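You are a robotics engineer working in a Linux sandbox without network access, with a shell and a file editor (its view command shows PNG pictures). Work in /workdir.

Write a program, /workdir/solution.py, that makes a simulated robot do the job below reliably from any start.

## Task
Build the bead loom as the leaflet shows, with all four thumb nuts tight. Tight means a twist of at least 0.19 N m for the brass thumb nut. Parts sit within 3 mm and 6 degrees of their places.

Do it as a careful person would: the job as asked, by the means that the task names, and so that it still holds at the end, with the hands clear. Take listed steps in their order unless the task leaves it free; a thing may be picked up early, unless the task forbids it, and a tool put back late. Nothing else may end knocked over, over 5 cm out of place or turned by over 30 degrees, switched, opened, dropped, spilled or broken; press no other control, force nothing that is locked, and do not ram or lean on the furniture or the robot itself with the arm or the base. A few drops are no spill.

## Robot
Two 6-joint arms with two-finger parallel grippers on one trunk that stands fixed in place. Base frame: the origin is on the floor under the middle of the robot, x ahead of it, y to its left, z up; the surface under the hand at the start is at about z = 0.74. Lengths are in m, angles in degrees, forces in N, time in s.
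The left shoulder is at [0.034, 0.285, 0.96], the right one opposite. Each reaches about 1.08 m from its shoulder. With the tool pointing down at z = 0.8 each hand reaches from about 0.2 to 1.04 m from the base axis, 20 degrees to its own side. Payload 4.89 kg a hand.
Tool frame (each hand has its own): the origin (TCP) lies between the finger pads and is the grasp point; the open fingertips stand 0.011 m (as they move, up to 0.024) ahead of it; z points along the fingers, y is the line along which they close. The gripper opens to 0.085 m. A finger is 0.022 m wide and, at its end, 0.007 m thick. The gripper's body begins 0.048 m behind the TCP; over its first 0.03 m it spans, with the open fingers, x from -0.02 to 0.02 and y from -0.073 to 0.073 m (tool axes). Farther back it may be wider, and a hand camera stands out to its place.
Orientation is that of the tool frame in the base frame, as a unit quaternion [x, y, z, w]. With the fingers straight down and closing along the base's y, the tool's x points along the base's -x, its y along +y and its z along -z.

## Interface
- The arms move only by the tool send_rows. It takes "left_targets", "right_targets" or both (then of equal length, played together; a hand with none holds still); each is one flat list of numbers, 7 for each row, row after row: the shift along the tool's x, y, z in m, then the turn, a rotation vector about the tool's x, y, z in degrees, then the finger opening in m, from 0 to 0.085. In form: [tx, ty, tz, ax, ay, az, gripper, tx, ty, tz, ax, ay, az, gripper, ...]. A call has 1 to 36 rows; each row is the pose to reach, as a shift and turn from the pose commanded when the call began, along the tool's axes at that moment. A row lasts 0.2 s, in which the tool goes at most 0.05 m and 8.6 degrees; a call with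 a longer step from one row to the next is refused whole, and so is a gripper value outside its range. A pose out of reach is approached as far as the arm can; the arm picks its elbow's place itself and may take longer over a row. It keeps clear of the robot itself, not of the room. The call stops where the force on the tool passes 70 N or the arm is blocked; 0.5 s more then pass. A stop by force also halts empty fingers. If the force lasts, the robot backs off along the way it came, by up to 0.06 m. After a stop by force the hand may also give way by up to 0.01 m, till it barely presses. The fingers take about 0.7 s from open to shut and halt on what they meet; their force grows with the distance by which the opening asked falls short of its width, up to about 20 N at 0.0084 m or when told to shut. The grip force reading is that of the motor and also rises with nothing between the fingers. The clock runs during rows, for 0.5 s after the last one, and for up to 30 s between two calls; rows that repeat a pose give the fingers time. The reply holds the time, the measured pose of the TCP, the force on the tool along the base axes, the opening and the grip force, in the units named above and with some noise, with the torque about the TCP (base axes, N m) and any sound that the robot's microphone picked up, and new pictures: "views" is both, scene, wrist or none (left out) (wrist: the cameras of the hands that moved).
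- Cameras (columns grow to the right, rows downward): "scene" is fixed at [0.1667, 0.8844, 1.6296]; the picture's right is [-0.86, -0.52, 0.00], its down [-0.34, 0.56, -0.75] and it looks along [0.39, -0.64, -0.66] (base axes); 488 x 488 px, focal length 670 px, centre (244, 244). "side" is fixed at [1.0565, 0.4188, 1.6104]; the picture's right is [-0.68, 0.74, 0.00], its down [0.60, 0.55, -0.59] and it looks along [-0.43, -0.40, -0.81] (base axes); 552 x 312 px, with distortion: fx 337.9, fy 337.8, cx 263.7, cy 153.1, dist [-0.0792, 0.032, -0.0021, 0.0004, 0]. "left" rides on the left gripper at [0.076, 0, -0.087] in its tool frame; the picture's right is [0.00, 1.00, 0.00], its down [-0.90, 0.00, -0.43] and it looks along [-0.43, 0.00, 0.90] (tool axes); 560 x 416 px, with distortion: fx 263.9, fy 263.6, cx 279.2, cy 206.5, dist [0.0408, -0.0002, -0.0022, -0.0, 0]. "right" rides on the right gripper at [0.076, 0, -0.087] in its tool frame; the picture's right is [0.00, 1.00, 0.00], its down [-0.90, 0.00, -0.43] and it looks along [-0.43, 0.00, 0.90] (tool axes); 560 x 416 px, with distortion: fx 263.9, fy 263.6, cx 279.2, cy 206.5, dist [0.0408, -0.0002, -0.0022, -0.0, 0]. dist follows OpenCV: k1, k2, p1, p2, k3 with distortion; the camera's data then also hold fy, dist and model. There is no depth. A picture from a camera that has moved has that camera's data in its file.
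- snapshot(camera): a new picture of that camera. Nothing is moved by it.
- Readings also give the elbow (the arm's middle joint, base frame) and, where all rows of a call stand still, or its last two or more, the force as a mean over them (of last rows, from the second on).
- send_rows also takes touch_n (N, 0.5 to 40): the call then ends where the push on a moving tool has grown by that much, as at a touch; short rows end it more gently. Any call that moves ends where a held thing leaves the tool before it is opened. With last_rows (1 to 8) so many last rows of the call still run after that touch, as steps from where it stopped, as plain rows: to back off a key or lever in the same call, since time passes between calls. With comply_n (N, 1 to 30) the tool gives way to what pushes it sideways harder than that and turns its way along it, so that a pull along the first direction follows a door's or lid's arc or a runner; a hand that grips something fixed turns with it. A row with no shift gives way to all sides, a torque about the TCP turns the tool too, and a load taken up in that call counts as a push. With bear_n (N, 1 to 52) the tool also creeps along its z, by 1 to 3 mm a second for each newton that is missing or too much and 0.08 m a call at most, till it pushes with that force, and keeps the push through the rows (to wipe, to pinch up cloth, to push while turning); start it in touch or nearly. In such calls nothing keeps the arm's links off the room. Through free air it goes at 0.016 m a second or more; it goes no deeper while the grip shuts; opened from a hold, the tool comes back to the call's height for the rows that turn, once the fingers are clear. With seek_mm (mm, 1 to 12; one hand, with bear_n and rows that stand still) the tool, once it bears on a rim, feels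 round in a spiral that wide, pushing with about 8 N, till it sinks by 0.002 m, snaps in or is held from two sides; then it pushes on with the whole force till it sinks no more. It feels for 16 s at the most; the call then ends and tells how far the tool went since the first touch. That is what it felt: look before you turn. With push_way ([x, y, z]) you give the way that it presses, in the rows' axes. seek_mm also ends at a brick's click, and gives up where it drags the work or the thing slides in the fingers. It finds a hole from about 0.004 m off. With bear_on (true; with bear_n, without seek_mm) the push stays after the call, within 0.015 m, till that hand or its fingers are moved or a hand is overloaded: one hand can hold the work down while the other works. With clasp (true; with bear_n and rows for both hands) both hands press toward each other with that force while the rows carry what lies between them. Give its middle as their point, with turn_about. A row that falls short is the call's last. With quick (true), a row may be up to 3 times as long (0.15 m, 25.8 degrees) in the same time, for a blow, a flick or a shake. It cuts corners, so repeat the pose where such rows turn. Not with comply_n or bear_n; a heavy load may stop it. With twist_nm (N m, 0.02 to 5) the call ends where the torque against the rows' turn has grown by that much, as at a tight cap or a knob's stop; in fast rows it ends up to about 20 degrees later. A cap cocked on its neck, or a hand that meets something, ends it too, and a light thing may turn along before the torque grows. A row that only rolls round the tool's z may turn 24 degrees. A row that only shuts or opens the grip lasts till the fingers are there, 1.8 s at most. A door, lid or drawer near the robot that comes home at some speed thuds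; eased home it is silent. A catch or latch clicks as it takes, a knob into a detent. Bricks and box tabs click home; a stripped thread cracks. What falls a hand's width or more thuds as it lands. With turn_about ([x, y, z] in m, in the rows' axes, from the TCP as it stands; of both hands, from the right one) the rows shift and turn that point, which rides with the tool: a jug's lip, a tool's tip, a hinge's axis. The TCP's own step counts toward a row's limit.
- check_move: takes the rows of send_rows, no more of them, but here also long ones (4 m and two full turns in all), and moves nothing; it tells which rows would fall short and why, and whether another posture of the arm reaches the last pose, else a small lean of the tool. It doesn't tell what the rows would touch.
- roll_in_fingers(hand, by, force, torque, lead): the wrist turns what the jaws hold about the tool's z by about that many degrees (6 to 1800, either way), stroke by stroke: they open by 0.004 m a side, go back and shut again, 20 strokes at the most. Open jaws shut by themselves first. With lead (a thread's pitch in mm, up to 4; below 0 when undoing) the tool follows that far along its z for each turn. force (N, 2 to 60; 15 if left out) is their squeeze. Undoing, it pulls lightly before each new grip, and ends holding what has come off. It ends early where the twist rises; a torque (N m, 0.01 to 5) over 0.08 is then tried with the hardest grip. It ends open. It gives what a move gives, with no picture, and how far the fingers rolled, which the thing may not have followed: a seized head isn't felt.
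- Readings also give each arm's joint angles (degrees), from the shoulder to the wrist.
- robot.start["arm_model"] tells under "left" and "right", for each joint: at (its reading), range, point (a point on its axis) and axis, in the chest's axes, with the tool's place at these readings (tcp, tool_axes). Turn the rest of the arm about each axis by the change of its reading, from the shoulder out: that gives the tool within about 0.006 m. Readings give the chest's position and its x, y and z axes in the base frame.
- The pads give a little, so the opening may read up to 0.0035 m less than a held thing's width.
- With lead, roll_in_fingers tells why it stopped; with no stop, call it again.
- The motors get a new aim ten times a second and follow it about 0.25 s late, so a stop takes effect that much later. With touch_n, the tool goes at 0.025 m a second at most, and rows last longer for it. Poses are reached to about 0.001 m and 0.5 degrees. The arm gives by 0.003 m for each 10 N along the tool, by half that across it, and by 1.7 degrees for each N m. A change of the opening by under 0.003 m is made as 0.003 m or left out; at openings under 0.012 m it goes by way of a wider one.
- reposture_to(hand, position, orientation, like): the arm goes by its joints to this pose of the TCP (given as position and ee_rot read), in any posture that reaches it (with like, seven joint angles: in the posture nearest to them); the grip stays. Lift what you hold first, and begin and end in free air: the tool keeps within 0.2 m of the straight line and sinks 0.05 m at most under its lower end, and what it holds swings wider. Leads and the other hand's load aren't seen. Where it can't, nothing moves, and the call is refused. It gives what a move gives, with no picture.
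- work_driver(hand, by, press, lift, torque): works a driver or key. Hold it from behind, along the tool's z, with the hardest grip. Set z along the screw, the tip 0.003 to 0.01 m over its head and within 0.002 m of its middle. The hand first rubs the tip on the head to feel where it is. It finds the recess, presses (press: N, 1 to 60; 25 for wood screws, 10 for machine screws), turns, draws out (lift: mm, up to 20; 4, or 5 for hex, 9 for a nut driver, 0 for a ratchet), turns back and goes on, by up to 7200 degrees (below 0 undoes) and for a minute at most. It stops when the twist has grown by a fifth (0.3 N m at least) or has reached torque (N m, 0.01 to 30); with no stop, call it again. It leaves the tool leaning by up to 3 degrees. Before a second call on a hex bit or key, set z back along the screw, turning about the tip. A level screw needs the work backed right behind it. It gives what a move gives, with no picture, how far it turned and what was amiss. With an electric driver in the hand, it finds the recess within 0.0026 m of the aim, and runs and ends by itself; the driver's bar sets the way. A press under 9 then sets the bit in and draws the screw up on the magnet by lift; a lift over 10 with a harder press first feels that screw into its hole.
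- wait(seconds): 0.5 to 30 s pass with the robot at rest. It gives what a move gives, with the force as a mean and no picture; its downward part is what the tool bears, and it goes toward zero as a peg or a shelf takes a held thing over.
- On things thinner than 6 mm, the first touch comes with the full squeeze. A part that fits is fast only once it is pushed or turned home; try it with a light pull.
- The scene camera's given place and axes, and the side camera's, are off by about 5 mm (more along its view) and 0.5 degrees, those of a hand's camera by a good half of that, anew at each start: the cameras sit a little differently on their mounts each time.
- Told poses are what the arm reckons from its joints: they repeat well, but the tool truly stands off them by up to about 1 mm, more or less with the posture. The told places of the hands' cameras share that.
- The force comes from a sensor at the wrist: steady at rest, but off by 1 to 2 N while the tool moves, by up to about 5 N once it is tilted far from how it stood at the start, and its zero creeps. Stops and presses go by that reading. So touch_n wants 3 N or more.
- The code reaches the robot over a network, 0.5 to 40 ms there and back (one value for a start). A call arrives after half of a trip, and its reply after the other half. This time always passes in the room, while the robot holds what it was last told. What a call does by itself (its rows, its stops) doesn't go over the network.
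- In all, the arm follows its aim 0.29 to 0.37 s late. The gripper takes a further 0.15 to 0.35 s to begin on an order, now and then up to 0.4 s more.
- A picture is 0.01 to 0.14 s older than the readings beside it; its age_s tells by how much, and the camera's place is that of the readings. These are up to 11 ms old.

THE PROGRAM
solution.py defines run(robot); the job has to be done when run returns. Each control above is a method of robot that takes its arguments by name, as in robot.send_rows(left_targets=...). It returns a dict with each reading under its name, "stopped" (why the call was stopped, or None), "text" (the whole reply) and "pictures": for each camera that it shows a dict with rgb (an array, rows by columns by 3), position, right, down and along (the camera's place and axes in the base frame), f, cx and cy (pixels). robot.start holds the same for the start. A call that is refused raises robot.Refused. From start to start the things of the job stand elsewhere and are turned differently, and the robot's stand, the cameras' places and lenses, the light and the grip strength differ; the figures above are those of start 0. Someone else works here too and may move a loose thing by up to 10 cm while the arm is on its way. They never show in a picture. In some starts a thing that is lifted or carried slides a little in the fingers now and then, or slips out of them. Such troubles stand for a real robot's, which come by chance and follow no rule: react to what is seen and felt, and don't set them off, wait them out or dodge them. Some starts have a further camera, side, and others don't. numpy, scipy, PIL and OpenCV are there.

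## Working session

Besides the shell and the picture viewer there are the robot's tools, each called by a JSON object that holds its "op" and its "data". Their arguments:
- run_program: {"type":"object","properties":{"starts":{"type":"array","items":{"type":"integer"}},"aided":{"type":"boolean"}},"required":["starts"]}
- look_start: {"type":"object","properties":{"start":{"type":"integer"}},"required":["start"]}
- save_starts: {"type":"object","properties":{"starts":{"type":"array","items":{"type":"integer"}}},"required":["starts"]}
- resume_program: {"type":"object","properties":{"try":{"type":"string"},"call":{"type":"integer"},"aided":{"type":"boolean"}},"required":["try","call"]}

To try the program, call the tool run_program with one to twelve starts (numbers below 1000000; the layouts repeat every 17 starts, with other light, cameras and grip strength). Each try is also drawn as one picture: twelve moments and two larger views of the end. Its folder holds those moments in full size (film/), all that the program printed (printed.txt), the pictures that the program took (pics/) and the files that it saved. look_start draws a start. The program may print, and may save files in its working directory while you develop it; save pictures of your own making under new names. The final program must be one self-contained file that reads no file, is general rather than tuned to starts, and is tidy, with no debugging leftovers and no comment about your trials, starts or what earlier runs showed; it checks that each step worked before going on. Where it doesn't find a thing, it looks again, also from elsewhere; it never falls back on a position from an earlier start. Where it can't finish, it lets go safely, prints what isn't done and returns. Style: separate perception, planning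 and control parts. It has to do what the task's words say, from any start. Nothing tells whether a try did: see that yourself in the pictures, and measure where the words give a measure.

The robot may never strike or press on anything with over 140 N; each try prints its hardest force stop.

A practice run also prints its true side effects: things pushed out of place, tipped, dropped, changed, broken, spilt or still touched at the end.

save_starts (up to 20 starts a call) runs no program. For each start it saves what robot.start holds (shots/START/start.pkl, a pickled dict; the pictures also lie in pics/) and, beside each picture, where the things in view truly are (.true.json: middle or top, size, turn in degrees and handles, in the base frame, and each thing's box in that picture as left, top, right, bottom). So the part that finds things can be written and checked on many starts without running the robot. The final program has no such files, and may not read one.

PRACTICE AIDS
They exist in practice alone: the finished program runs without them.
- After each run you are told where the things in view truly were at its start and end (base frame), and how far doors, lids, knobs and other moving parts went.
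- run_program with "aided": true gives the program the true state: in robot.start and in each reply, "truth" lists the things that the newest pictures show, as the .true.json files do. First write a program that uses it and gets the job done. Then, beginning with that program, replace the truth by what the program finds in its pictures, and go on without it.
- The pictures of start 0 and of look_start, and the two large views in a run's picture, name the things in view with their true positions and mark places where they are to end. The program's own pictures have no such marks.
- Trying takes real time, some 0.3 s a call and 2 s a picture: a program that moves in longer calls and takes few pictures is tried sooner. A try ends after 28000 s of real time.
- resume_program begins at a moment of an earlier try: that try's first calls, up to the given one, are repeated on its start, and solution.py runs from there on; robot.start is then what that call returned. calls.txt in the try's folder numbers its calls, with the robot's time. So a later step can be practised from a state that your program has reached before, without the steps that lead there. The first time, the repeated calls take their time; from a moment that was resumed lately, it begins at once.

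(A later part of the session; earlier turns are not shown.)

```bash
cd /workdir && cat src/60_build.py
```

```text
# ============================================================================ control: the job

ATTEMPTS_PER_SEAT = 16
TOUCH = 5.0
NEAR, FAR = (205, 120), (330, 210)  # how far from a spot the camera stands, and how far round it parts are sought
PECKS = [np.zeros(3)] + [radius * turn(Z, angle) @ X for radius, first in ((1.5, 0), (2.8, 30))
                         for angle in range(first, 360, 60)]
SNUG, TIGHT_ENOUGH, TIGHT = 0.12, 0.215, 0.26  # twists in N m
THREAD_PITCH, NUT_OPENING, NUT_REACH = 1.0, 36.0, fingertip(24) - 4


class Setback(Exception):
    """A step did not work. `spot` is where to look afterwards."""

    def __init__(self, reason, spot=None):
        super().__init__(reason)
        self.spot = spot


class Builder:
    def __init__(self, robot):
        self.robot, self.world = robot, World()
        self.arms = {side: Arm(robot, side) for side in SIDES}
        self.calibrated, self.surveyed = set(), False
        self.close_views, self.leads = [], []

    # ------------------------------------------------------------------------ getting about

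    def use(self, side):
        """Parks the other arm and returns this one."""
        for other in self.arms.values():
            if other.side != side and gap_between(other.tool, parking(other.side))[0] > 20:
                self.travel(other, parking(other.side))
        return self.arms[side]

    def travel(self, arm, goal, look=False):
        """Moves over everything to a goal, feeling its way on the last stretch down."""
        way = route(self.world, arm.side, arm.aim, goal, arm.load)
        low = way[-1][2, 3] > goal[2, 3] + 1
        if arm.move(*way, rest=1, look=look and not low) and low:
            arm.move(goal, step=5, rest=1, look=look, touch_n=TOUCH)
        self.check_grip(arm)
        distance, angle = gap_between(arm.tool, goal)
        if arm.stopped or distance > 5 or angle > 4:
            raise Setback(f'the {arm.side} hand did not arrive', arm.tool[:3, 3])

    def check_grip(self, arm):
        if arm.load is not None and abs(arm.opening - arm.grasp.width) > 4:
            raise Setback(f'the {arm.load.shape.name} slipped', arm.tool[:3, 3])

    # ------------------------------------------------------------------------ looking

    def look_from(self, arm, tools, opening=FULLY_OPEN):
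        if arm.load is None and arm.asked_opening != opening:
            arm.move(carrying(arm.aim, self.world.table))
            arm.grip(opening)
        views = []
        for tool in tools:
            self.travel(arm, tool, look=True)
            views.append(arm.view)
        return views

    def look_at(self, arm, spot, distance):
        yaws = (-100, 0, 100) if yaw_of(arm.tool) < 0 else (100, 0, -100)
        tools = viewpoints(self.world, arm.side, spot, distance, yaws)
        if not tools:
            raise Setback(f'the {arm.side} hand finds no place to look from')
        return self.look_from(arm, tools)

    def overview(self, places):
        views = []
        for side, sign in SIDES.items():
            tools = [pulled_in(self.world, side, pose((x, sign * y, 1100), facing(0))) for x, y in places]
            views += self.look_from(self.use(side), tools)
        return views

    def survey(self):
        """Finds the base, the leaflet, the trays and the parts that lie in and round the trays."""
        world, views = self.world, []
        for places in (((520, 240), (720, 240)), ((620, 40), (620, 440))):
            views += self.overview(places)
            world.map_table(views)
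            if any(self.measure_base(base) for score, base in flat_candidates(BASE, BASE_TOP, views, world.table, 3)
                   if score > 0.35):
                break
        else:
            raise Setback('the base is not to be seen')
        world.map_table(views)
        for tray in sorted(world.trays, key=lambda tray: tray.position[1]):
            views = self.look_at(self.use(nearer_side(tray.position)), tray.position + 15 * Z, FAR[0])
            world.measure_tray(tray, views)
            world.update_parts(views, tray.position, FAR[1])
        self.surveyed = True

    def measure_base(self, base):
        """Checks and measures the base. Each camera is calibrated on it once, and the arms are made to agree."""
        world = self.world
        if world.base is not None and base.pose[:3, 0] @ world.base.pose[:3, 0] < 0:
            base.pose = base.pose @ pose(rotation=turn(Z, 180))
        world.base = base
        for side in [side for side in SIDES if side not in self.calibrated] or [nearer_side(base.position)]:
            arm = self.use(side)
            tools = viewpoints(world, side, base.position + BASE_TOP * Z, 225, (-70, 70, 0))
            views = self.look_from(arm, tools[:-1]) + self.look_from(arm, tools[-1:], 35)
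            if side in self.calibrated:
                return fit(base, views, world.things(base), FLAT, (9, 6, 3, 2, 1.5)).share > 0.55
            seen = Thing(BASE, base.pose)
            if calibrate(arm.camera, views, seen).share < 0.65:
                arm.camera.error = np.eye(4)
                return False
            balance_colours(arm.camera, views, seen)
            if not self.calibrated:
                world.table = seen.position[2]
                base.pose = pose(seen.position, turn(Z, heading(seen.pose[:3, 0])))
            elif gap_between(base.pose, seen.pose)[0] < 5:
                arm.shift_frame(base.position - seen.position)
            else:
                self.calibrated.clear()
                return False
            self.calibrated.add(side)
        return True

    def track_base(self, views, others):
        if not self.world.track_base(views, others):
            self.surveyed = False
            raise Setback('the base has moved')

    def inspect(self, side, spot, scale):
        """Looks at a spot from three sides and takes in what lies there."""
        spot = np.r_[spot[:2], self.world.table + 15]
        self.close_views = self.look_at(self.use(side), spot, scale[0])
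        self.world.update_parts(self.close_views, spot, scale[1])

    def search(self, shape):
        """Looks for a part: where something last went amiss, then round the trays and the base, then everywhere."""
        world = self.world
        spots = self.leads[::-1] + [thing.position for thing in (*world.trays, world.base)]
        spots += [np.array([x, y, world.table]) for y in (0, -290, 290, -580, 580) for x in (500, 800)]
        self.leads = []
        for spot in spots:
            if any(part.shape is shape for part in world.loose):
                return
            self.inspect(nearer_side(spot), spot, FAR)
        if not any(part.shape is shape for part in world.loose):
            raise Setback(f'no {shape.name} is to be seen')

    def plan(self, seat):
        """The next move toward filling a seat, from a close look at the part; None if the part is in the seat."""
        world = self.world
        if not any(part.shape is seat.shape for part in world.loose):
            self.search(seat.shape)
        if world.part_in(seat):
            return None
        parts = [part for part in world.loose if part.shape is seat.shape]
        move = choose_move(world, parts, seat)
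        spot = (move.grasp.part if move else parts[0]).position
        self.inspect(move.side if move else nearer_side(spot), spot, NEAR)
        if world.part_in(seat):
            return None
        if move is None or move.grasp.part.shape is seat.shape:
            parts = [part for part in world.loose if np.linalg.norm((part.position - spot)[:2]) < 65]
        else:
            parts = world.loose
        move = choose_move(world, [part for part in parts if part.shape is seat.shape], seat)
        if move is None:
            raise Setback(f'there is no {seat.shape.name} to take where one was seen', spot)
        return move

    def check_seat(self, seat):
        """Looks at a seat from three sides. Returns whether its part is home, and the views."""
        part = self.world.seated(seat)
        views = self.look_at(self.use(self.handy_side(part.position)), part.position, NEAR[0])
        self.track_base(views, [part])
        return self.world.is_home(seat, views), views

    def handy_side(self, spot):
        """The side whose hand is at a spot already, or else the nearer one."""
        return next((side for side, arm in self.arms.items() if np.linalg.norm(arm.tool[:3, 3] - spot) < 150),
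                    nearer_side(spot))

    # ------------------------------------------------------------------------ taking and leaving parts

    def pick(self, arm, grasp):
        world, part, up = self.world, grasp.part, way_out(grasp.tool)
        arm.grip(grasp.opening)
        self.travel(arm, shifted(grasp.tool, 38 * up), look=True)
        if not world.still_there(part, arm.view, self.close_views):
            raise Setback(f'the {part.shape.name} has moved', part.position)
        arm.move(shifted(grasp.tool, 25 * up), grasp.tool, step=4, rest=1, touch_n=TOUCH)
        if gap_between(arm.tool, grasp.tool)[0] < 2.5:
            arm.grip(0, look=True)
        if not -3.5 < arm.opening - grasp.width < 1.9:
            world.failed_grasps.append(grasp.tool)
            self.let_go(arm, grasp.opening)
            raise Setback(f'the fingers did not close on the {part.shape.name}', part.position)
        world.loose.remove(part)
        middle = place(inverse(arm.tool), part.position) * (1, 0, 1)
        arm.grasp, arm.load = grasp, Thing(part.shape, pose(middle, grasp.hold[:3, :3]))
        arm.load_as_seen = Thing(part.shape, held_pose(arm.load, arm.view)[0])
        arm.move(lifted(arm.aim, 20), step=5)
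        self.check_grip(arm)

    def follow_slide(self, arm):
        """Takes from the latest picture how the held part has slid in the fingers."""
        seen, slid = held_pose(arm.load_as_seen, arm.view)
        if slid:
            arm.load.pose = seen @ inverse(arm.load_as_seen.pose) @ arm.load.pose
            arm.load_as_seen.pose = seen

    @staticmethod
    def let_go(arm, opening):
        arm.grip(opening)
        arm.load = None
        arm.move(shifted(arm.aim, 25 * way_out(arm.aim)), step=6)

    def set_down(self, arm, target):
        self.travel(arm, lifted(target, 20) @ inverse(arm.load.pose), look=True)
        self.follow_slide(arm)
        arm.move(lifted(target, 12) @ inverse(arm.load.pose), lifted(target, -6) @ inverse(arm.load.pose),
                 step=2, touch_n=3.5)
        self.world.loose.append(Thing(arm.load.shape, target))
        self.let_go(arm, arm.grasp.opening)

    def line_up(self, arm, seat):
        """From a picture over the seat: measures base and load anew, and returns the part's target pose."""
        self.check_grip(arm)
        self.follow_slide(arm)
        self.track_base([arm.view], [Thing(arm.load.shape, arm.tool @ arm.load.pose)])
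        target = min(seat_targets(self.world, arm.side, seat, arm.load.pose),
                     key=lambda way: gap_between(arm.tool, way @ inverse(arm.load.pose))[1])
        end = target @ inverse(arm.load.pose)
        if lean_of(end) > 25 or arm.grasp.cost_at(end, self.world.obstacles()) > 20:
            raise Setback(f'the {seat.shape.name} has slid too far in the fingers')
        return target

    def insert(self, arm, seat, target):
        """Lowers the held part into its seat by touch, a nut to the start of the thread. Returns its height there."""

        def at(height, aside=(0, 0, 0), yaw=0.0):
            return pose(target[:3, 3] + aside + height * Z, turn(Z, yaw) @ target[:3, :3]) @ inverse(arm.load.pose)

        def height_now():
            return place(arm.tool, arm.load.position)[2] - target[2, 3]

        entered = min(seat.entry - 2, 8.5)
        self.travel(arm, at(seat.entry + 14), look=True)
        for aside in PECKS:
            target = self.line_up(arm, seat)
            arm.move(at(seat.entry + 5, aside), step=3, rest=1, touch_n=TOUCH)
            arm.move(at(seat.entry - 4, aside), at(-4, aside), step=2.5, touch_n=TOUCH)
            if entered < height_now() < seat.entry - 3:
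                arm.move(at(-4, aside), step=2.5, touch_n=2 * TOUCH)
            for swing in (1.5, 3.0):
                if 1 < height_now() < 7 and seat.shape is not NUT:
                    wiggle = [at(max(height_now() - 5, -1.5), aside, yaw) for yaw in (0, swing, 0, -swing, 0)]
                    arm.move(*wiggle, step=2, turn_step=1, rest=2)
            self.check_grip(arm)
            if height_now() < entered:
                return height_now()
            arm.move(at(seat.entry + 8, aside), step=8, rest=1, look=True)
        raise Setback(f'the {seat.shape.name} does not go into its place')

    # ------------------------------------------------------------------------ nuts

    def screw_down(self, arm, seat, height):
        """Turns a nut that is on its stud down, stroke by stroke. Returns the highest twist that it bore."""
        axis = self.world.seated(seat).position
        first, last = stroke_yaws(arm.side, axis)

        def grip_pose():
            return pose(axis + (max(height, 0) + NUT_REACH) * Z, facing(first))

        arm.grip(NUT_OPENING)
        if arm.load is None:
            self.travel(arm, grip_pose())
        arm.load, snug, zeros, twists = None, False, [], [0.0]
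        for _ in range(18):
            arm.move(grip_pose(), step=3, rest=2)
            zeros.append(arm.twist)
            arm.grip(0)
            if not 21.5 < arm.opening < 26.5:
                break
            if snug:
                twists.append(self.tighten(arm, np.mean(zeros)))
                snug = twists[-1] > SNUG / 2
            else:
                snug = not arm.roll(first - last, 20 if height > 1 else 10, THREAD_PITCH, twist_nm=SNUG)
            height -= THREAD_PITCH * (first - yaw_of(arm.tool)) / 360
            if max(twists) > TIGHT_ENOUGH or sum(twist > SNUG for twist in twists) > 3:
                break
            arm.grip(NUT_OPENING)
            arm.roll(yaw_of(arm.aim) - first, 20)
        self.let_go(arm, NUT_OPENING)
        return max(twists)

    @staticmethod
    def tighten(arm, zero):
        """Turns on in small steps till the nut bears the wanted twist. Returns the highest mean of two readings."""
        readings, peak = [0.0], 0.0
        while len(readings) < (30 if peak > SNUG / 2 else 8) and peak <= TIGHT and arm.roll(4, 4, rest=1):
            readings.append(arm.twist - zero)
            peak = max(peak, np.mean(readings[-2:]))
        return peak

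    # ------------------------------------------------------------------------ the whole job

    def advance(self, seat):
        """Makes one move toward filling a seat, and checks its outcome."""
        world, move = self.world, self.plan(seat)
        if move is None:
            part = world.part_in(seat)
            world.loose.remove(part)
            arm, height = self.use(nearer_side(part.position)), world.misplacement(seat, part)[1]
        else:
            arm = self.use(move.side)
            self.pick(arm, move.grasp)
            if move.seat is None:
                self.set_down(arm, move.target)
                return
            height = self.insert(arm, seat, move.target)
        spot = world.seated(seat).position
        self.leads.append(spot)
        if seat.shape is NUT and self.screw_down(arm, seat, height) < TIGHT_ENOUGH:
            raise Setback('the nut is not tight', spot)
        if arm.load is not None:
            self.let_go(arm, arm.grasp.opening)
        home, views = self.check_seat(seat)
        if not home:
            raise Setback(f'the {seat.shape.name} is not home', spot)
        world.filled.append(seat)
        self.leads.pop()
        for other in world.doubtful_seats(views):
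            if not self.check_seat(other)[0]:
                world.filled.remove(other)
                raise Setback(f'a {other.shape.name} has left its place', world.seated(other).position)

    def recover(self, spot):
        """Frees the hands, and looks at what may have changed."""
        for arm in self.arms.values():
            if arm.opening < 3:
                arm.load = None
            elif arm.load is not None:
                arm.grasp.width = arm.opening
        if not self.surveyed:
            self.survey()
        for arm in self.arms.values():
            if arm.load is not None:
                self.put_aside(self.use(arm.side))
        if spot is not None:
            self.leads.append(spot)
            self.inspect(nearer_side(spot), spot, FAR)

    def put_aside(self, arm):
        """Rests the held part on the mat."""
        world, part = self.world, Thing(arm.load.shape, arm.tool @ arm.load.pose)
        for _, target in sorted(mat_targets(arm.load, free_spots(world, part, [arm.side])), key=lambda way: way[0]):
            end = target @ inverse(arm.load.pose)
            if workable(world, arm.side, end, arm.load) and arm.grasp.cost_at(end, world.obstacles()) < 20:
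                self.set_down(arm, target)
                return
        self.lower_and_let_go(arm)

    def lower_and_let_go(self, arm):
        arm.move(lifted(arm.aim, self.world.table - arm.aim[2, 3]), step=4, touch_n=TOUCH)
        self.leads.append(arm.tool[:3, 3])
        self.let_go(arm, arm.grasp.opening)

    def open_seats(self):
        return [seat for seat in SEATS if seat not in self.world.filled]

    def build(self):
        attempts, spot = collections.Counter(), None
        while self.open_seats() and max(attempts.values(), default=0) < ATTEMPTS_PER_SEAT:
            seat = self.open_seats()[0]
            try:
                self.recover(spot)
                spot = None
                self.advance(seat)
            except (Setback, self.robot.Refused) as trouble:
                print(f'Trying again: {trouble}.')
                spot = getattr(trouble, 'spot', None)
                self.surveyed &= attempts[seat] % 5 < 4
            attempts[seat] += seat not in self.world.filled

    def withdraw(self):
        for arm in self.arms.values():
            try:
                if arm.load is not None:
                    self.lower_and_let_go(arm)
                self.travel(arm, parking(arm.side))
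            except (Setback, self.robot.Refused) as trouble:
                print(f'The {arm.side} hand is not parked: {trouble}.')


def run(robot):
    builder = Builder(robot)
    builder.build()
    builder.withdraw()
    undone = collections.Counter(seat.shape.name for seat in builder.open_seats())
    print('Not done: ' + ', '.join(f'{count} x {name}' for name, count in undone.items()) + '.' if undone
          else 'The loom is built and its four nuts are tight.')
```

```bash
cd /workdir && cat src/45_plan.py src/50_arm.py
```

```text
# ============================================================================ planning: grips and moves

CARRY_HEIGHT = 105.0
ROOMY = 2.5
BAD_COST = 80.0

# For each kind: the axes along which the fingers may close on it, with a cost, and how far they reach down its sides.
BAR_SPINS = (0, -18, 18)
CLOSING_AXES = {CHEEK: [(X, 0), (Y, 1)], KEEPER: [(X, 0), (Y, 1)], DISH: [(Y, 0), (X, 1)],
                NUT: [(turn(Z, yaw) @ X, 0) for yaw in range(0, 180, 15)],
                **{bar: [(turn(Z, spin) @ X, abs(spin) / 9) for spin in BAR_SPINS] for bar in BARS}}
BITES = {CHEEK: (20, 11, 7), KEEPER: (8.5, 6.5), DISH: (12, 8), NUT: (11, 8, 6.5),
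         SPRING: (14, 11.5, 9.5), ROLLER: (19, 16, 14)}
LEANS = (0, -15, 15, -30, 30, -45, -60)
SPARES = {7.0: 0.0, 4.0: 0.6, 2.0: 2.0}


def clearance(points, things):
    """The least distance from some points to some things, as far as it is under 25."""
    low, high, least = points.min(0), points.max(0), 25.0
    for thing in things:
        if np.linalg.norm(np.clip(thing.position, low, high) - thing.position) < thing.shape.radius + least:
            near = points[np.linalg.norm(points - thing.position, axis=1) < thing.shape.radius + least]
            least = min(least, thing.distance(near).min(initial=least))
    return least


def hand_at(tool, opening):
    return place(tool, hand_points(round(opening)))


def crowding_cost(room):
    return 2 * max(0, ROOMY - room) + 12 * max(0, 0.8 - room)


class Grasp:
    """A way to hold a part: `hold` is the part's pose in the tool frame."""

    def __init__(self, part, rotation, anchor, lean, width, spare, cost):
        lowest = np.array([6 * np.clip(lean / 30, -1, 1), 0, fingertip(width) - 5])
        self.hold = inverse(pose(anchor - rotation @ lowest, rotation)) @ part.pose
        self.part, self.lean, self.width, self.cost = part, lean, width, cost
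        self.opening = min(FULLY_OPEN, width + 2 * spare)

    @property
    def tool(self):
        return self.part.pose @ inverse(self.hold)

    def cost_at(self, tool, obstacles):
        """How crowded the hand is, open and shut, where it takes or leaves the part."""
        part = Thing(self.part.shape, tool @ self.hold)
        return crowding_cost(min(clearance(hand_at(tool, self.opening), obstacles + [part]),
                                 clearance(hand_at(tool, self.width), obstacles)))


def grasp_families(part):
    """The ways to take a part from above: one list for each attitude of the hand, the plainest first."""
    axes, bites = part.pose[:3, :3], BITES[part.shape]
    corners = part.shape.corners @ axes.T
    variants = sorted((5 * abs(slide) + 0.5 * (bites[0] - bite) + SPARES[spare], slide, bite, spare)
                      for slide, bite, spare in itertools.product((0, -0.2, 0.2, -0.4, 0.4), bites, SPARES))
    for (axis, fuss), sign in itertools.product(CLOSING_AXES[part.shape], (1, -1)):
        closing = sign * axes @ axis
        if abs(closing[2]) > 0.35:
            continue
        down = min((way * side for side in (axes[:, 2], np.cross(axes[:, 2], closing)) for way in (1, -1)),
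                   key=lambda direction: direction[2])
        sideways = np.cross(closing, down)
        top, length, width = -(corners @ down).min(), (corners @ sideways).max(), np.ptp(corners @ closing)
        for lean in LEANS:
            rotation = np.c_[sideways, closing, down] @ turn(Y, -lean)
            plain = fuss + abs(lean) / 10 + lean_of(rotation) / 15 + abs(yaw_of(rotation)) / 200
            yield [Grasp(part, rotation, part.position + slide * length * sideways + (bite - 5 - top) * down,
                         lean, width, spare, plain + cost) for cost, slide, bite, spare in variants]


def carrying(tool, table, load=None):
    """The pose, raised till hand and load pass over everything on the table."""
    points = hand_at(tool, 0)
    if load is not None:
        points = np.vstack([points, place(tool @ load.pose, load.shape.corners)])
    return lifted(tool, max(0, table + CARRY_HEIGHT - points[:, 2].min()))


def workable(world, side, tool, load):
    return reachable(world, side, tool) and reachable(world, side, carrying(tool, world.table, load))


def way_out(tool):
    """The steepest direction in which open fingers slide off a part."""
    return unit(Z - tool[:3, 1] * tool[2, 1])


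# One arm takes a part and leaves it at a target pose: in a seat, or else on the mat.
Move = collections.namedtuple('Move', 'cost side grasp target seat')
NO_MOVE = Move(BAD_COST, None, None, None, None)


def cheapest(*moves):
    return min(moves, key=lambda move: move.cost)


def stroke_yaws(side, spot):
    """Where the longest turn of the wrist that screws a nut down begins and ends."""
    plane = posture(side, pose(spot, facing(0)))[1]
    first = min(plane + WRIST_RANGE - 10, 165)
    return first, max(first - 270, -165)


def seat_targets(world, side, seat, hold):
    """The poses in which a held part may go into a seat."""
    target = world.seated(seat).pose
    if seat.shape is NUT:
        rotation = facing(stroke_yaws(side, target[:3, 3])[0] - 10) @ hold[:3, :3]
        return [pose(target[:3, 3], align(rotation[:, 2], Z) @ rotation)]
    return [target @ pose(rotation=turn(seat.shape.up, yaw) @ turn(Z, spin))
            for yaw in (0, 180) for spin in (BAR_SPINS if seat.shape in BARS else (0,))]


def free_spots(world, part, sides):
    """A few places on the mat that these arms reach, with room for a part and for the fingers."""
    room = np.min([thing.distance(world.mat + 8 * Z) for thing in world.things(part)], axis=0)
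    merit = np.minimum(room, part.shape.radius + 45) - 0.02 * np.linalg.norm(world.mat - part.position, axis=1)
    spots = []
    for index in np.argsort(-merit):
        spot = world.mat[index]
        if room[index] > part.shape.radius + 12 and all(np.linalg.norm(spot - other) > 50 for other in spots) \
                and all(reachable(world, side, pose(spot + (25, 0, 180), facing(0))) for side in sides):
            spots.append(spot)
    return spots[:4]


def mat_targets(load, spots):
    """(cost, pose) for resting a held part on the mat; the nearer to upright it comes, the cheaper."""
    face = load.pose[:3, 2] if abs(load.pose[1, 2]) < 0.7 else load.pose[:3, 0]
    square = wrap(math.degrees(math.atan2(face[0], face[2])), 90)
    targets = []
    for lean in (square, square - 90, square + 90):
        part = Thing(load.shape, pose(rotation=facing(0, lean) @ load.pose[:3, :3]))
        part.pose = levelled(part)
        length = facing(0, lean) @ load.pose[:3, 2 if load.shape in BARS else 0]
        if -63 < lean < 33 and (load.shape is NUT or abs(length[2]) < 0.5):
            cost = Thing(load.shape, spun_level(part)).tilt / 5 + abs(lean) / 15
            height = -place(part.pose, load.shape.corners)[:, 2].min()
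            for yaw in (0, -45, 45, -90, 90, -135, 135):
                rotation = turn(Z, yaw) @ part.pose[:3, :3]
                targets += [(cost + rank / 2 + abs(yaw) / 100, pose(spot + height * Z, rotation))
                            for rank, spot in enumerate(spots)]
    return targets


def best_move(world, part, seat, targets):
    """The cheapest move of a part; targets(side, hold) gives the (cost, pose) in which it may be left."""
    options, obstacles = [], world.obstacles(part)
    for family in grasp_families(part):
        plainest = family[0]
        for side in SIDES:
            if workable(world, side, plainest.tool, Thing(part.shape, plainest.hold)):
                options += [(plainest.cost + cost + (side != nearer_side(part.position)), side, family, target)
                            for cost, target in targets(side, plainest.hold)]
    taking = functools.cache(lambda grasp: grasp.cost_at(grasp.tool, obstacles) + world.misgiving(grasp.tool))
    best = NO_MOVE
    for least, side, family, target in sorted(options, key=lambda option: option[0]):
        for grasp in family:
            cost, end = least + grasp.cost - family[0].cost, target @ inverse(grasp.hold)
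            if cost > best.cost - 0.5:
                break
            if cost + taking(grasp) < best.cost:
                if not workable(world, side, end, Thing(part.shape, grasp.hold)):
                    break
                cost += taking(grasp) + grasp.cost_at(end, obstacles)
                best = cheapest(best, Move(cost, side, grasp, target, seat))
    return best


def move_to_seat(world, part, seat):
    def targets(side, hold):
        ends = [(target, target @ inverse(hold)) for target in seat_targets(world, side, seat, hold)]
        return [(lean_of(end) / 2 + abs(yaw_of(end)) / 200, target) for target, end in ends if lean_of(end) < 20]

    return NO_MOVE if part.shape is NUT and part.tilt > 6 else best_move(world, part, seat, targets)


def move_to_mat(world, part, *helpers):
    spots = {side: free_spots(world, part, (side, *helpers)) for side in SIDES}
    return best_move(world, part, None, lambda side, hold: mat_targets(Thing(part.shape, hold), spots[side]))


def lying_on(world, part):
    """The loose part, if any, that lifting this one would upset."""
    for other in world.loose:
        rising = [Thing(part.shape, lifted(part.pose, height)) for height in (4, 8, 12, 16)]
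        if other is not part and other.position[2] > part.position[2] \
                and clearance(np.vstack([place(step.pose, core_points(part.shape)) for step in rising]), [other]) < -1:
            return other
    return None


def next_move(world, part, seat):
    """The move that brings a part nearest to its seat: straight there, or else by way of the mat."""
    upper = lying_on(world, part)
    if upper is not None:
        clearing = move_to_mat(world, upper)
        return clearing._replace(cost=clearing.cost + 15)
    direct = move_to_seat(world, part, seat)
    if direct.cost < 12:
        return direct
    relay = move_to_mat(world, part, nearer_side(world.seated(seat).position))
    return cheapest(direct, relay._replace(cost=relay.cost + 10))


def choose_move(world, parts, seat):
    """The best next move of any of these parts, or None; the first that is easy will do."""
    best, goal = NO_MOVE, world.seated(seat).position
    for part in sorted(parts, key=lambda part: part.tilt + np.linalg.norm(part.position - goal) / 50):
        if best.cost > 5:
            best = cheapest(best, next_move(world, part, seat))
    return best if best.grasp else None


def route(world, side, start, goal, load=None):
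    """Waypoints: straight up, across clear of the leaflet, and last to a pose above the goal."""
    ends = [carrying(tool, world.table, load) for tool in (start, goal)]
    for height in (0, 70, 140, 210):
        across = [pulled_in(world, side, lifted(tool, height)) if height else tool for tool in ends]
        passed = np.vstack([hand_at(tool, FULLY_OPEN)[::7] for tool in path(*across)[:-1]] + [start[:3, 3]])
        if world.leaflet is None or clearance(passed, [world.leaflet]) > 12:
            break
    return [ends[0], *across, ends[1]] if height else ends


def viewpoints(world, side, spot, distance, yaws):
    """Poses from which to look at a spot, each moved till it is clear of everything."""
    tools = []
    for yaw in yaws:
        options = [carrying(viewpoint(spot, distance, yaw, lean), world.table) for lean in (10, 0, -10, 20)]
        tool = max(options, key=lambda option: min(spare_room(world, side, option), 5))
        while clearance(hand_at(pulled_in(world, side, tool), FULLY_OPEN), world.things()) < 15:
            tool = shifted(tool, (-15, 0, 15))
        tools.append(pulled_in(world, side, tool))
    return [tool for tool in tools if reachable(world, side, tool)]


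# ============================================================================ control: one arm

ROWS_PER_CALL = 36
AIM_GRAIN = looseness(0.35, 0.16)


class Arm:
    """Moves one hand by poses in the base frame and keeps its latest readings.

    Rows count from the commanded pose, which is not told and which the arm only follows in steps of
    a millimetre and half a degree. So `aim` estimates it, from what was asked and what was reached.
    """

    def __init__(self, robot, side):
        self.robot, self.side, self.camera = robot, side, Camera()
        self.offset = np.zeros(3)
        self.asked_opening = FULLY_OPEN
        self.grasp = self.load = self.load_as_seen = None
        self.take_in(robot.start)

    def shift_frame(self, shift):
        """Corrects all told places of this arm by a shift."""
        self.camera.bias, self.offset = self.camera.bias + shift, self.offset + shift
        self.tool, self.aim = shifted(self.tool, shift), shifted(self.aim, shift)

    def take_in(self, reply, asked=None):
        told = pose(1000 * np.array(reply[self.side + '_position']),
                    Rotation.from_quat(reply[self.side + '_ee_rot']).as_matrix())
        self.opening = 1000 * reply[self.side + '_grip_width']
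        self.force = np.array(reply[self.side + '_wrist_force'])
        self.twist = reply[self.side + '_ft_torque'][2]
        self.stopped, self.reply = reply['stopped'], reply
        picture = (reply.get('pictures') or {}).get(self.side)
        self.view = None if picture is None else View(picture, self.camera, min(self.opening, FULLY_OPEN))
        if self.view:
            self.offset = self.view.tool[:3, 3] - told[:3, 3]
        self.tool = self.view.tool if self.view else shifted(told, self.offset)
        self.follow_aim(None if self.stopped else asked)

    def follow_aim(self, asked):
        if asked is not None:
            miss = pose_twist(inverse(asked) @ self.tool)
            doubt = self.doubt + (0.3 * AIM_GRAIN) ** 2
            doubt[:3] += doubt[3] * gap_between(self.aim, asked)[0] ** 2
            if (miss ** 2 < 12 * (doubt + AIM_GRAIN ** 2)).all():
                gain = doubt / (doubt + AIM_GRAIN ** 2)
                self.aim, self.doubt = asked @ twist_pose(gain * miss), (1 - gain) * doubt
                return
        self.aim, self.doubt = self.tool, AIM_GRAIN ** 2

    def send(self, poses, opening=None, look=False, **options):
        if opening is not None:
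            self.asked_opening = float(np.clip(opening, 0, FULLY_OPEN))
        rows = []
        for twist in (pose_twist(inverse(self.aim) @ goal) for goal in poses):
            rows += [*(twist[:3] / 1000).tolist(), *np.degrees(twist[3:]).tolist(), self.asked_opening / 1000]
        if look:
            options['views'] = 'wrist'
        self.take_in(self.robot.send_rows(**{self.side + '_targets': rows}, **options), poses[-1])

    def move(self, *goals, step=ROW_SHIFT, turn_step=ROW_TURN, rest=0, look=False, **options):
        """Goes through the goals on straight lines. Returns False where something stopped it."""
        poses = [tool for start, end in zip((self.aim, *goals), goals) for tool in path(start, end, step, turn_step)]
        poses += [goals[-1]] * rest
        while poses:
            count = sum(1 for _ in itertools.takewhile(lambda tool: abs(yaw_of(tool) - yaw_of(self.aim)) < 170,
                                                       poses[:ROWS_PER_CALL]))
            self.send(poses[:count], look=look and count == len(poses), **options)
            poses = [] if self.stopped else poses[count:]
        return not self.stopped

    def roll(self, degrees, rate, lead=0.0, rest=0, **options):
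        """Turns the hand about its own z by so much a row, and advances it by a lead for each whole turn."""
        for part in [degrees / 2] * 2 if abs(degrees) > 170 else [degrees]:
            angles = np.linspace(0, part, 1 + max(1, math.ceil(abs(part) / rate)))[1:]
            poses = [self.aim @ pose(lead * angle / 360 * Z, turn(Z, angle)) for angle in angles]
            self.send(poses + poses[-1:] * rest, **options)
            if self.stopped:
                return False
        return True

    def grip(self, opening, look=False):
        self.send([self.aim] * 3, opening, look=look)
```

```bash
cd /workdir && cat src/00_head.py src/35_world.py src/40_reach.py
```

```text
"""Builds the bead loom: cheeks, dish, spring bars, rollers, keepers and four tight thumb nuts.

Lengths are in millimetres and angles in degrees, except at the robot's own interface.
A pose is a 4 x 4 matrix that takes points from a thing's own frame to the base frame.
"""
import collections
import functools
import itertools
import math

import cv2
import numpy as np
from scipy import ndimage
from scipy.spatial import cKDTree
from scipy.spatial.transform import Rotation

X, Y, Z = np.eye(3)


# ============================================================================ geometry

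def pose(position=(0, 0, 0), rotation=None):
    matrix = np.eye(4)
    matrix[:3, 3] = position
    if rotation is not None:
        matrix[:3, :3] = rotation
    return matrix


def turn(axis, degrees):
    return Rotation.from_rotvec(np.asarray(axis, float) * math.radians(degrees)).as_matrix()


def inverse(matrix):
    return pose(-matrix[:3, :3].T @ matrix[:3, 3], matrix[:3, :3].T)


def place(matrix, points):
    return np.asarray(points, float) @ matrix[:3, :3].T + matrix[:3, 3]


def unit(vectors):
    vectors = np.asarray(vectors, float)
    return vectors / np.maximum(np.linalg.norm(vectors, axis=-1, keepdims=True), 1e-12)


def heading(vector):
    return math.degrees(math.atan2(vector[1], vector[0]))


def wrap(degrees, period=360.0):
    return (degrees + period / 2) % period - period / 2


def angle_between(a, b):
    return math.degrees(math.acos(np.clip(np.dot(unit(a), unit(b)), -1, 1)))


def twist_pose(twist):
    """The small motion that six numbers give: a shift, then a rotation vector in radians."""
    return pose(twist[:3], Rotation.from_rotvec(twist[3:]).as_matrix())


def pose_twist(matrix):
    return np.r_[matrix[:3, 3], Rotation.from_matrix(matrix[:3, :3]).as_rotvec()]


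def gap_between(start, end):
    """The distance and the angle from one pose to another."""
    twist = pose_twist(inverse(start) @ end)
    return np.linalg.norm(twist[:3]), math.degrees(np.linalg.norm(twist[3:]))


def shifted(matrix, shift):
    return pose(shift) @ matrix


def lifted(matrix, height):
    return shifted(matrix, height * Z)


def align(a, b):
    """The least rotation that takes direction a to direction b."""
    axis = np.cross(unit(a), unit(b))
    if np.linalg.norm(axis) < 1e-9:
        axis = np.cross(a, X if abs(unit(a)[0]) < 0.9 else Y)
    return turn(unit(axis), angle_between(a, b))


class Box:
    def __init__(self, low, high):
        self.low, self.high = np.minimum(low, high).astype(float), np.maximum(low, high).astype(float)

    def span(self, eye, rays):
        """Where eye + t * ray enters and leaves the solid."""
        rays = np.where(np.abs(rays) < 1e-9, 1e-9, rays)
        a, b = (self.low - eye) / rays, (self.high - eye) / rays
        return np.minimum(a, b).max(1), np.maximum(a, b).min(1)

    def distance(self, points):
        """Distance to the solid; below zero inside it."""
        out = np.maximum(self.low - points, points - self.high)
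        return np.linalg.norm(np.maximum(out, 0), axis=1) + np.minimum(out.max(1), 0)

    def corners(self):
        return np.array(list(itertools.product(*zip(self.low, self.high))))

    def shell(self):
        """Points all over the faces, closer together on a small box."""
        step = np.clip((self.high - self.low).max() / 11, 3, 12)
        axes = [np.linspace(low, high, 1 + math.ceil((high - low) / step)) for low, high in zip(self.low, self.high)]
        points = np.stack(np.meshgrid(*axes), -1).reshape(-1, 3)
        return points[self.distance(points) > -0.01]


class Cylinder:
    """A round solid along z."""

    def __init__(self, radius, low, high, at=(0, 0)):
        self.radius, self.low, self.high, self.at = radius, low, high, np.array(at, float)

    def span(self, eye, rays):
        rays = np.where(np.abs(rays) < 1e-6, 1e-6, rays)
        flat, start = rays[:, :2], eye[..., :2] - self.at
        a, b = (flat ** 2).sum(1), (flat * start).sum(1)
        root = b * b - a * ((start ** 2).sum(-1) - self.radius ** 2)
        half = np.sqrt(np.maximum(root, 0))
        c, d = (self.low - eye[..., 2]) / rays[:, 2], (self.high - eye[..., 2]) / rays[:, 2]
        enter = np.maximum((-b - half) / a, np.minimum(c, d))
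        leave = np.minimum((-b + half) / a, np.maximum(c, d))
        return np.where(root > 0, enter, np.inf), leave

    def distance(self, points):
        out = np.c_[np.linalg.norm(points[:, :2] - self.at, axis=1) - self.radius,
                    np.maximum(self.low - points[:, 2], points[:, 2] - self.high)]
        return np.linalg.norm(np.maximum(out, 0), axis=1) + np.minimum(out.max(1), 0)

    def corners(self, rings=2):
        rim = np.linspace(0, 2 * np.pi, 16, endpoint=False)
        ring = self.at + self.radius * np.c_[np.cos(rim), np.sin(rim)]
        return np.vstack([np.c_[ring, np.full(16, z)] for z in np.linspace(self.low, self.high, rings)])

    def shell(self):
        return self.corners(1 + math.ceil((self.high - self.low) / 5))



# ============================================================================ perception: what is where

SIDES = {'left': 1, 'right': -1}


class World:
    """Everything that has been seen, and which seats of the loom are filled."""

    def __init__(self):
        self.table, self.table_ends = TABLE_GUESS, dict.fromkeys(SIDES, 560.0)
        self.base = self.leaflet = None
        self.trays, self.loose, self.filled = [], [], []
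        self.mat, self.failed_grasps = np.zeros((0, 3)), []

    def seated(self, seat):
        return Thing(seat.shape, self.base.pose @ seat.pose)

    def things(self, *but):
        known = [self.base, self.leaflet, *self.trays, *self.loose]
        known += [self.seated(seat) for seat in self.filled if seat not in but]
        return [thing for thing in known if thing is not None and thing not in but]

    def obstacles(self, *but):
        return self.things(*but) + [Thing(TABLE, pose(self.table * Z))]

    def missing(self):
        """How many parts of each kind are neither in the loom nor known to lie somewhere."""
        needed = collections.Counter(seat.shape for seat in SEATS if seat not in self.filled)
        return needed - collections.Counter(part.shape for part in self.loose)

    def misgiving(self, tool):
        """A cost for taking hold as in earlier attempts that failed."""
        return 5 * sum(distance < 4 and angle < 12 for distance, angle in
                       (gap_between(tool, failed) for failed in self.failed_grasps))

    def map_table(self, views):
        """Finds the leaflet, the trays, the bare mat and the table's ends from above."""
        self.leaflet = find_leaflet(views, self.table) or self.leaflet
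        self.trays = [tray for score, tray in flat_candidates(PLAIN_TRAY, TRAY_RIM, views, self.table, 2) if score > 0.6]
        grid = Grid(views, (WORK_AREA[0][0], -900, self.table), (WORK_AREA[1][0], 900, self.table), 5.0)
        inland = ndimage.distance_transform_edt(grid.material('mat') > 0.5, grid.step)
        self.mat = grid.low + 3 * grid.step * np.argwhere(inland[::3, ::3] > 30)
        across = grid.low[1] + grid.step * np.flatnonzero((grid.material('table') > 0.5).sum(0) > 15)
        self.table_ends = {side: (sign * across).max(initial=500.0) for side, sign in SIDES.items()}

    def measure_tray(self, tray, views):
        """Fits a tray and tells whether, and at which end, it has cradles for the bars."""
        trials = [Thing(PLAIN_TRAY, tray.pose @ pose((x, y, 0))) for x, y in itertools.product((-4, 0, 4), repeat=2)]
        tray.pose = max(trials, key=lambda trial: fit(trial, views, (), FLAT, (4, 2, 1.5)).share).pose
        ways = [Thing(BAR_TRAY, tray.pose @ pose(rotation=turn(Z, yaw))) for yaw in (0, 180)]
        evidence = [Match(way, views).evidence for way in ways]
        if np.ptp(evidence) > 0.15 * (Match(ways[0], views).shown - Match(tray, views).shown):
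            tray.shape, tray.pose = BAR_TRAY, ways[np.argmax(evidence)].pose

    def track_base(self, views, others=()):
        """Follows small shifts of the base. Returns False where it is no longer there."""
        trial = Thing(BASE, self.base.pose)
        if fit(trial, views, self.things(self.base) + list(others), FLAT, (6, 3, 2, 1.5)).share < 0.45:
            return False
        self.base.pose = pose((*trial.position[:2], self.table), turn(Z, heading(trial.pose[:3, 0])))
        return True

    def update_parts(self, views, spot, radius):
        """Replaces what was known of the loose parts round a spot by what the views show."""
        earlier = [part for part in self.loose if np.linalg.norm((part.position - spot)[:2]) < radius - 45]
        self.loose = [part for part in self.loose if part not in earlier]
        highest = STUD_TOP if self.base.distance([spot])[0] < radius / 2 else 26
        self.loose += detect_parts(views, spot, radius, self.table, self.missing(), self.obstacles(), earlier, highest)

    def still_there(self, part, view, earlier_views):
        """Whether a new view shows a loose part where it was; if so, it sharpens the part's pose."""
        others, trial = self.things(part), Thing(part.shape, part.pose)
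        fit(trial, earlier_views + [view], others, looseness((2, 2, 0.05), (0.02, 0.02, 2)), (3, 2))
        if Match(trial, [view], others).share < 0.3:
            return False
        part.pose = trial.pose
        return True

    def misplacement(self, seat, part):
        """How far a part is off a seat: sideways and upward in millimetres, and in degrees."""
        home = self.seated(seat).pose
        axes = [2] if seat.shape in (NUT, *BARS) else [0, 2]
        angles = [angle_between(home[:3, axis], part.pose[:3, axis]) for axis in axes]
        if seat.shape is not NUT:
            angles[0] = abs(wrap(angles[0], 180))
        shift = part.position - home[:3, 3]
        return np.linalg.norm(shift[:2]), shift[2], max(angles)

    def is_home(self, seat, views):
        """Whether the views show a part well in a seat, rather than riding on its rim."""
        home, others = self.seated(seat).pose, self.things(seat)
        starts = [home, lifted(home, 5)]
        if seat.shape in BARS:
            starts += [lifted(home, 6) @ pose(4 * end * Z, turn(X, -pitch * end)) for end in (-1, 1) for pitch in (6, 11)]
        parts = [Thing(seat.shape, start) for start in starts]
        match, part = max(((fit(part, views, others, looseness((1, 1, 3), 2)), part) for part in parts),
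                          key=lambda trial: trial[0].evidence)
        aside, above, angle = self.misplacement(seat, part)
        return match.share > 0.4 and aside < 2.5 and above < 2.8 and angle < 5

    def part_in(self, seat):
        """The loose part, if any, that is in a seat after all; a nut need only be on its stud."""
        limits = (6, 10, 30) if seat.shape is NUT else (2.5, 2.0, 4)
        return next((part for part in self.loose if part.shape is seat.shape
                     and np.less(self.misplacement(seat, part), limits).all()), None)

    def doubtful_seats(self, views):
        """The filled seats whose parts the views should show, but don't."""
        matches = {seat: Match(self.seated(seat), views, self.things(seat)) for seat in self.filled}
        return [seat for seat, match in matches.items() if match.shown > 60 and match.share < 0.2]


def held_pose(load, view):
    """Where a view shows a held part, in the tool frame, and whether that is plainly not where it was."""
    before = Match(Thing(load.shape, view.tool @ load.pose), [view])
    trials = []
    for x, z, pitch in itertools.product((0, -3, 3), (0, 4, 9), (0, -10, 10)):
        part = Thing(load.shape, view.tool @ pose((x, 0, z), turn(Y, pitch)) @ load.pose)
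        trials.append((fit(part, [view], (), BETWEEN_PADS, (6, 3, 2, 1.5), view.tool[:3, :3]), part))
        if before.share > 0.8 * trials[0][0].share > 0.35:
            return inverse(view.tool) @ part.pose, False
    match, part = max(trials, key=lambda trial: trial[0].evidence)
    return inverse(view.tool) @ part.pose, match.share > 0.45 and before.share < 0.7 * match.share


# ============================================================================ planning: what the arms reach

ROW_SHIFT, ROW_TURN = 45.0, 8.0
LONGEST_STRETCH, WRIST_RANGE, FARTHEST_INWARD, LOWEST_WRIST = 795.0, 160.0, 52.0, 860.0
FOREARM_ROOM, HAND_ROOM = 65.0, 110.0


def facing(yaw, lean=0.0):
    """Fingers down, leaning away from the camera; at yaw 0 the camera is on the robot's side."""
    return turn(Z, yaw) @ turn(Y, -lean) @ np.diag([-1.0, 1.0, -1.0])


def yaw_of(tool):
    return heading(-(align(tool[:3, 2], -Z) @ tool[:3, 0]))


def lean_of(tool):
    return angle_between(tool[:3, 2], -Z)


def path(start, end, step=ROW_SHIFT, turn_step=ROW_TURN):
    """Poses along a straight line. The wrist turns by way of yaw 0, as it cannot go right round."""
    yaws = yaw_of(start), yaw_of(end)
    leans = [tool[:3, :3] @ facing(yaw).T for tool, yaw in zip((start, end), yaws)]
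    leans = [Rotation.from_matrix(lean).as_rotvec() for lean in leans]
    degrees = math.hypot(yaws[1] - yaws[0], math.degrees(np.linalg.norm(leans[1] - leans[0])))
    count = math.ceil(max(gap_between(start, end)[0] / step, degrees / turn_step, 1))
    return [pose(start[:3, 3] + share * (end[:3, 3] - start[:3, 3]),
                 Rotation.from_rotvec(leans[0] + share * (leans[1] - leans[0])).as_matrix()
                 @ facing(yaws[0] + share * (yaws[1] - yaws[0]))) for share in np.arange(1, count + 1) / count]


def shoulder(side):
    return np.array([60.0, 420.0 * SIDES[side], 960.0])


def posture(side, tool):
    """Where the forearm ends, and the heading of the plane in which the arm moves."""
    wrist = tool[:3, 3] - 242 * tool[:3, 2] - shoulder(side)
    aside = math.degrees(math.asin(min(1.0, 134 / max(math.hypot(*wrist[:2]), 1.0))))
    plane = heading(wrist) + SIDES[side] * aside
    across = turn(Z, plane) @ Y
    return shoulder(side) + wrist - (wrist @ across) * across - 100 * unit(np.cross(tool[:3, 2], across)), plane


def spare_reach(side, tool):
    return LONGEST_STRETCH - np.linalg.norm(posture(side, tool)[0] - shoulder(side))


def spare_room(world, side, tool):
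    """How much farther out to its side the arm may go: a wall may stand at the table's end."""
    outermost = max(SIDES[side] * posture(side, tool)[0][1] + FOREARM_ROOM, SIDES[side] * tool[1, 3] + HAND_ROOM)
    return world.table_ends[side] - outermost


def reachable(world, side, tool):
    joint, plane = posture(side, tool)
    return (spare_reach(side, tool) > 0 and abs(yaw_of(tool) - plane) < WRIST_RANGE and abs(yaw_of(tool)) < 170
            and -SIDES[side] * plane < FARTHEST_INWARD and joint[2] > LOWEST_WRIST and spare_room(world, side, tool) > 0)


def nearer_side(spot):
    return min(SIDES, key=lambda side: np.linalg.norm(spot - shoulder(side)))


def parking(side):
    return pose((400, 310 * SIDES[side], 1130), facing(0))


def pulled_in(world, side, tool):
    """The pose, moved away from the table's end and toward the shoulder as far as it takes to reach it."""
    while spare_room(world, side, tool) < 5:
        tool = shifted(tool, -5 * SIDES[side] * Y)
    while spare_reach(side, tool) < 10:
        tool = shifted(tool, 10 * unit((shoulder(side) - tool[:3, 3]) * (1, 1, 0)))
    return tool


def viewpoint(spot, distance, yaw, lean=0.0):
    """The hand's pose that puts a spot in the middle of what its camera sees beside the fingers."""
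    rotation = facing(yaw, lean)
    return pose(spot - rotation @ (distance * turn(Y, -12) @ Z + CAMERA_MOUNT[:3, 3]), rotation)
```

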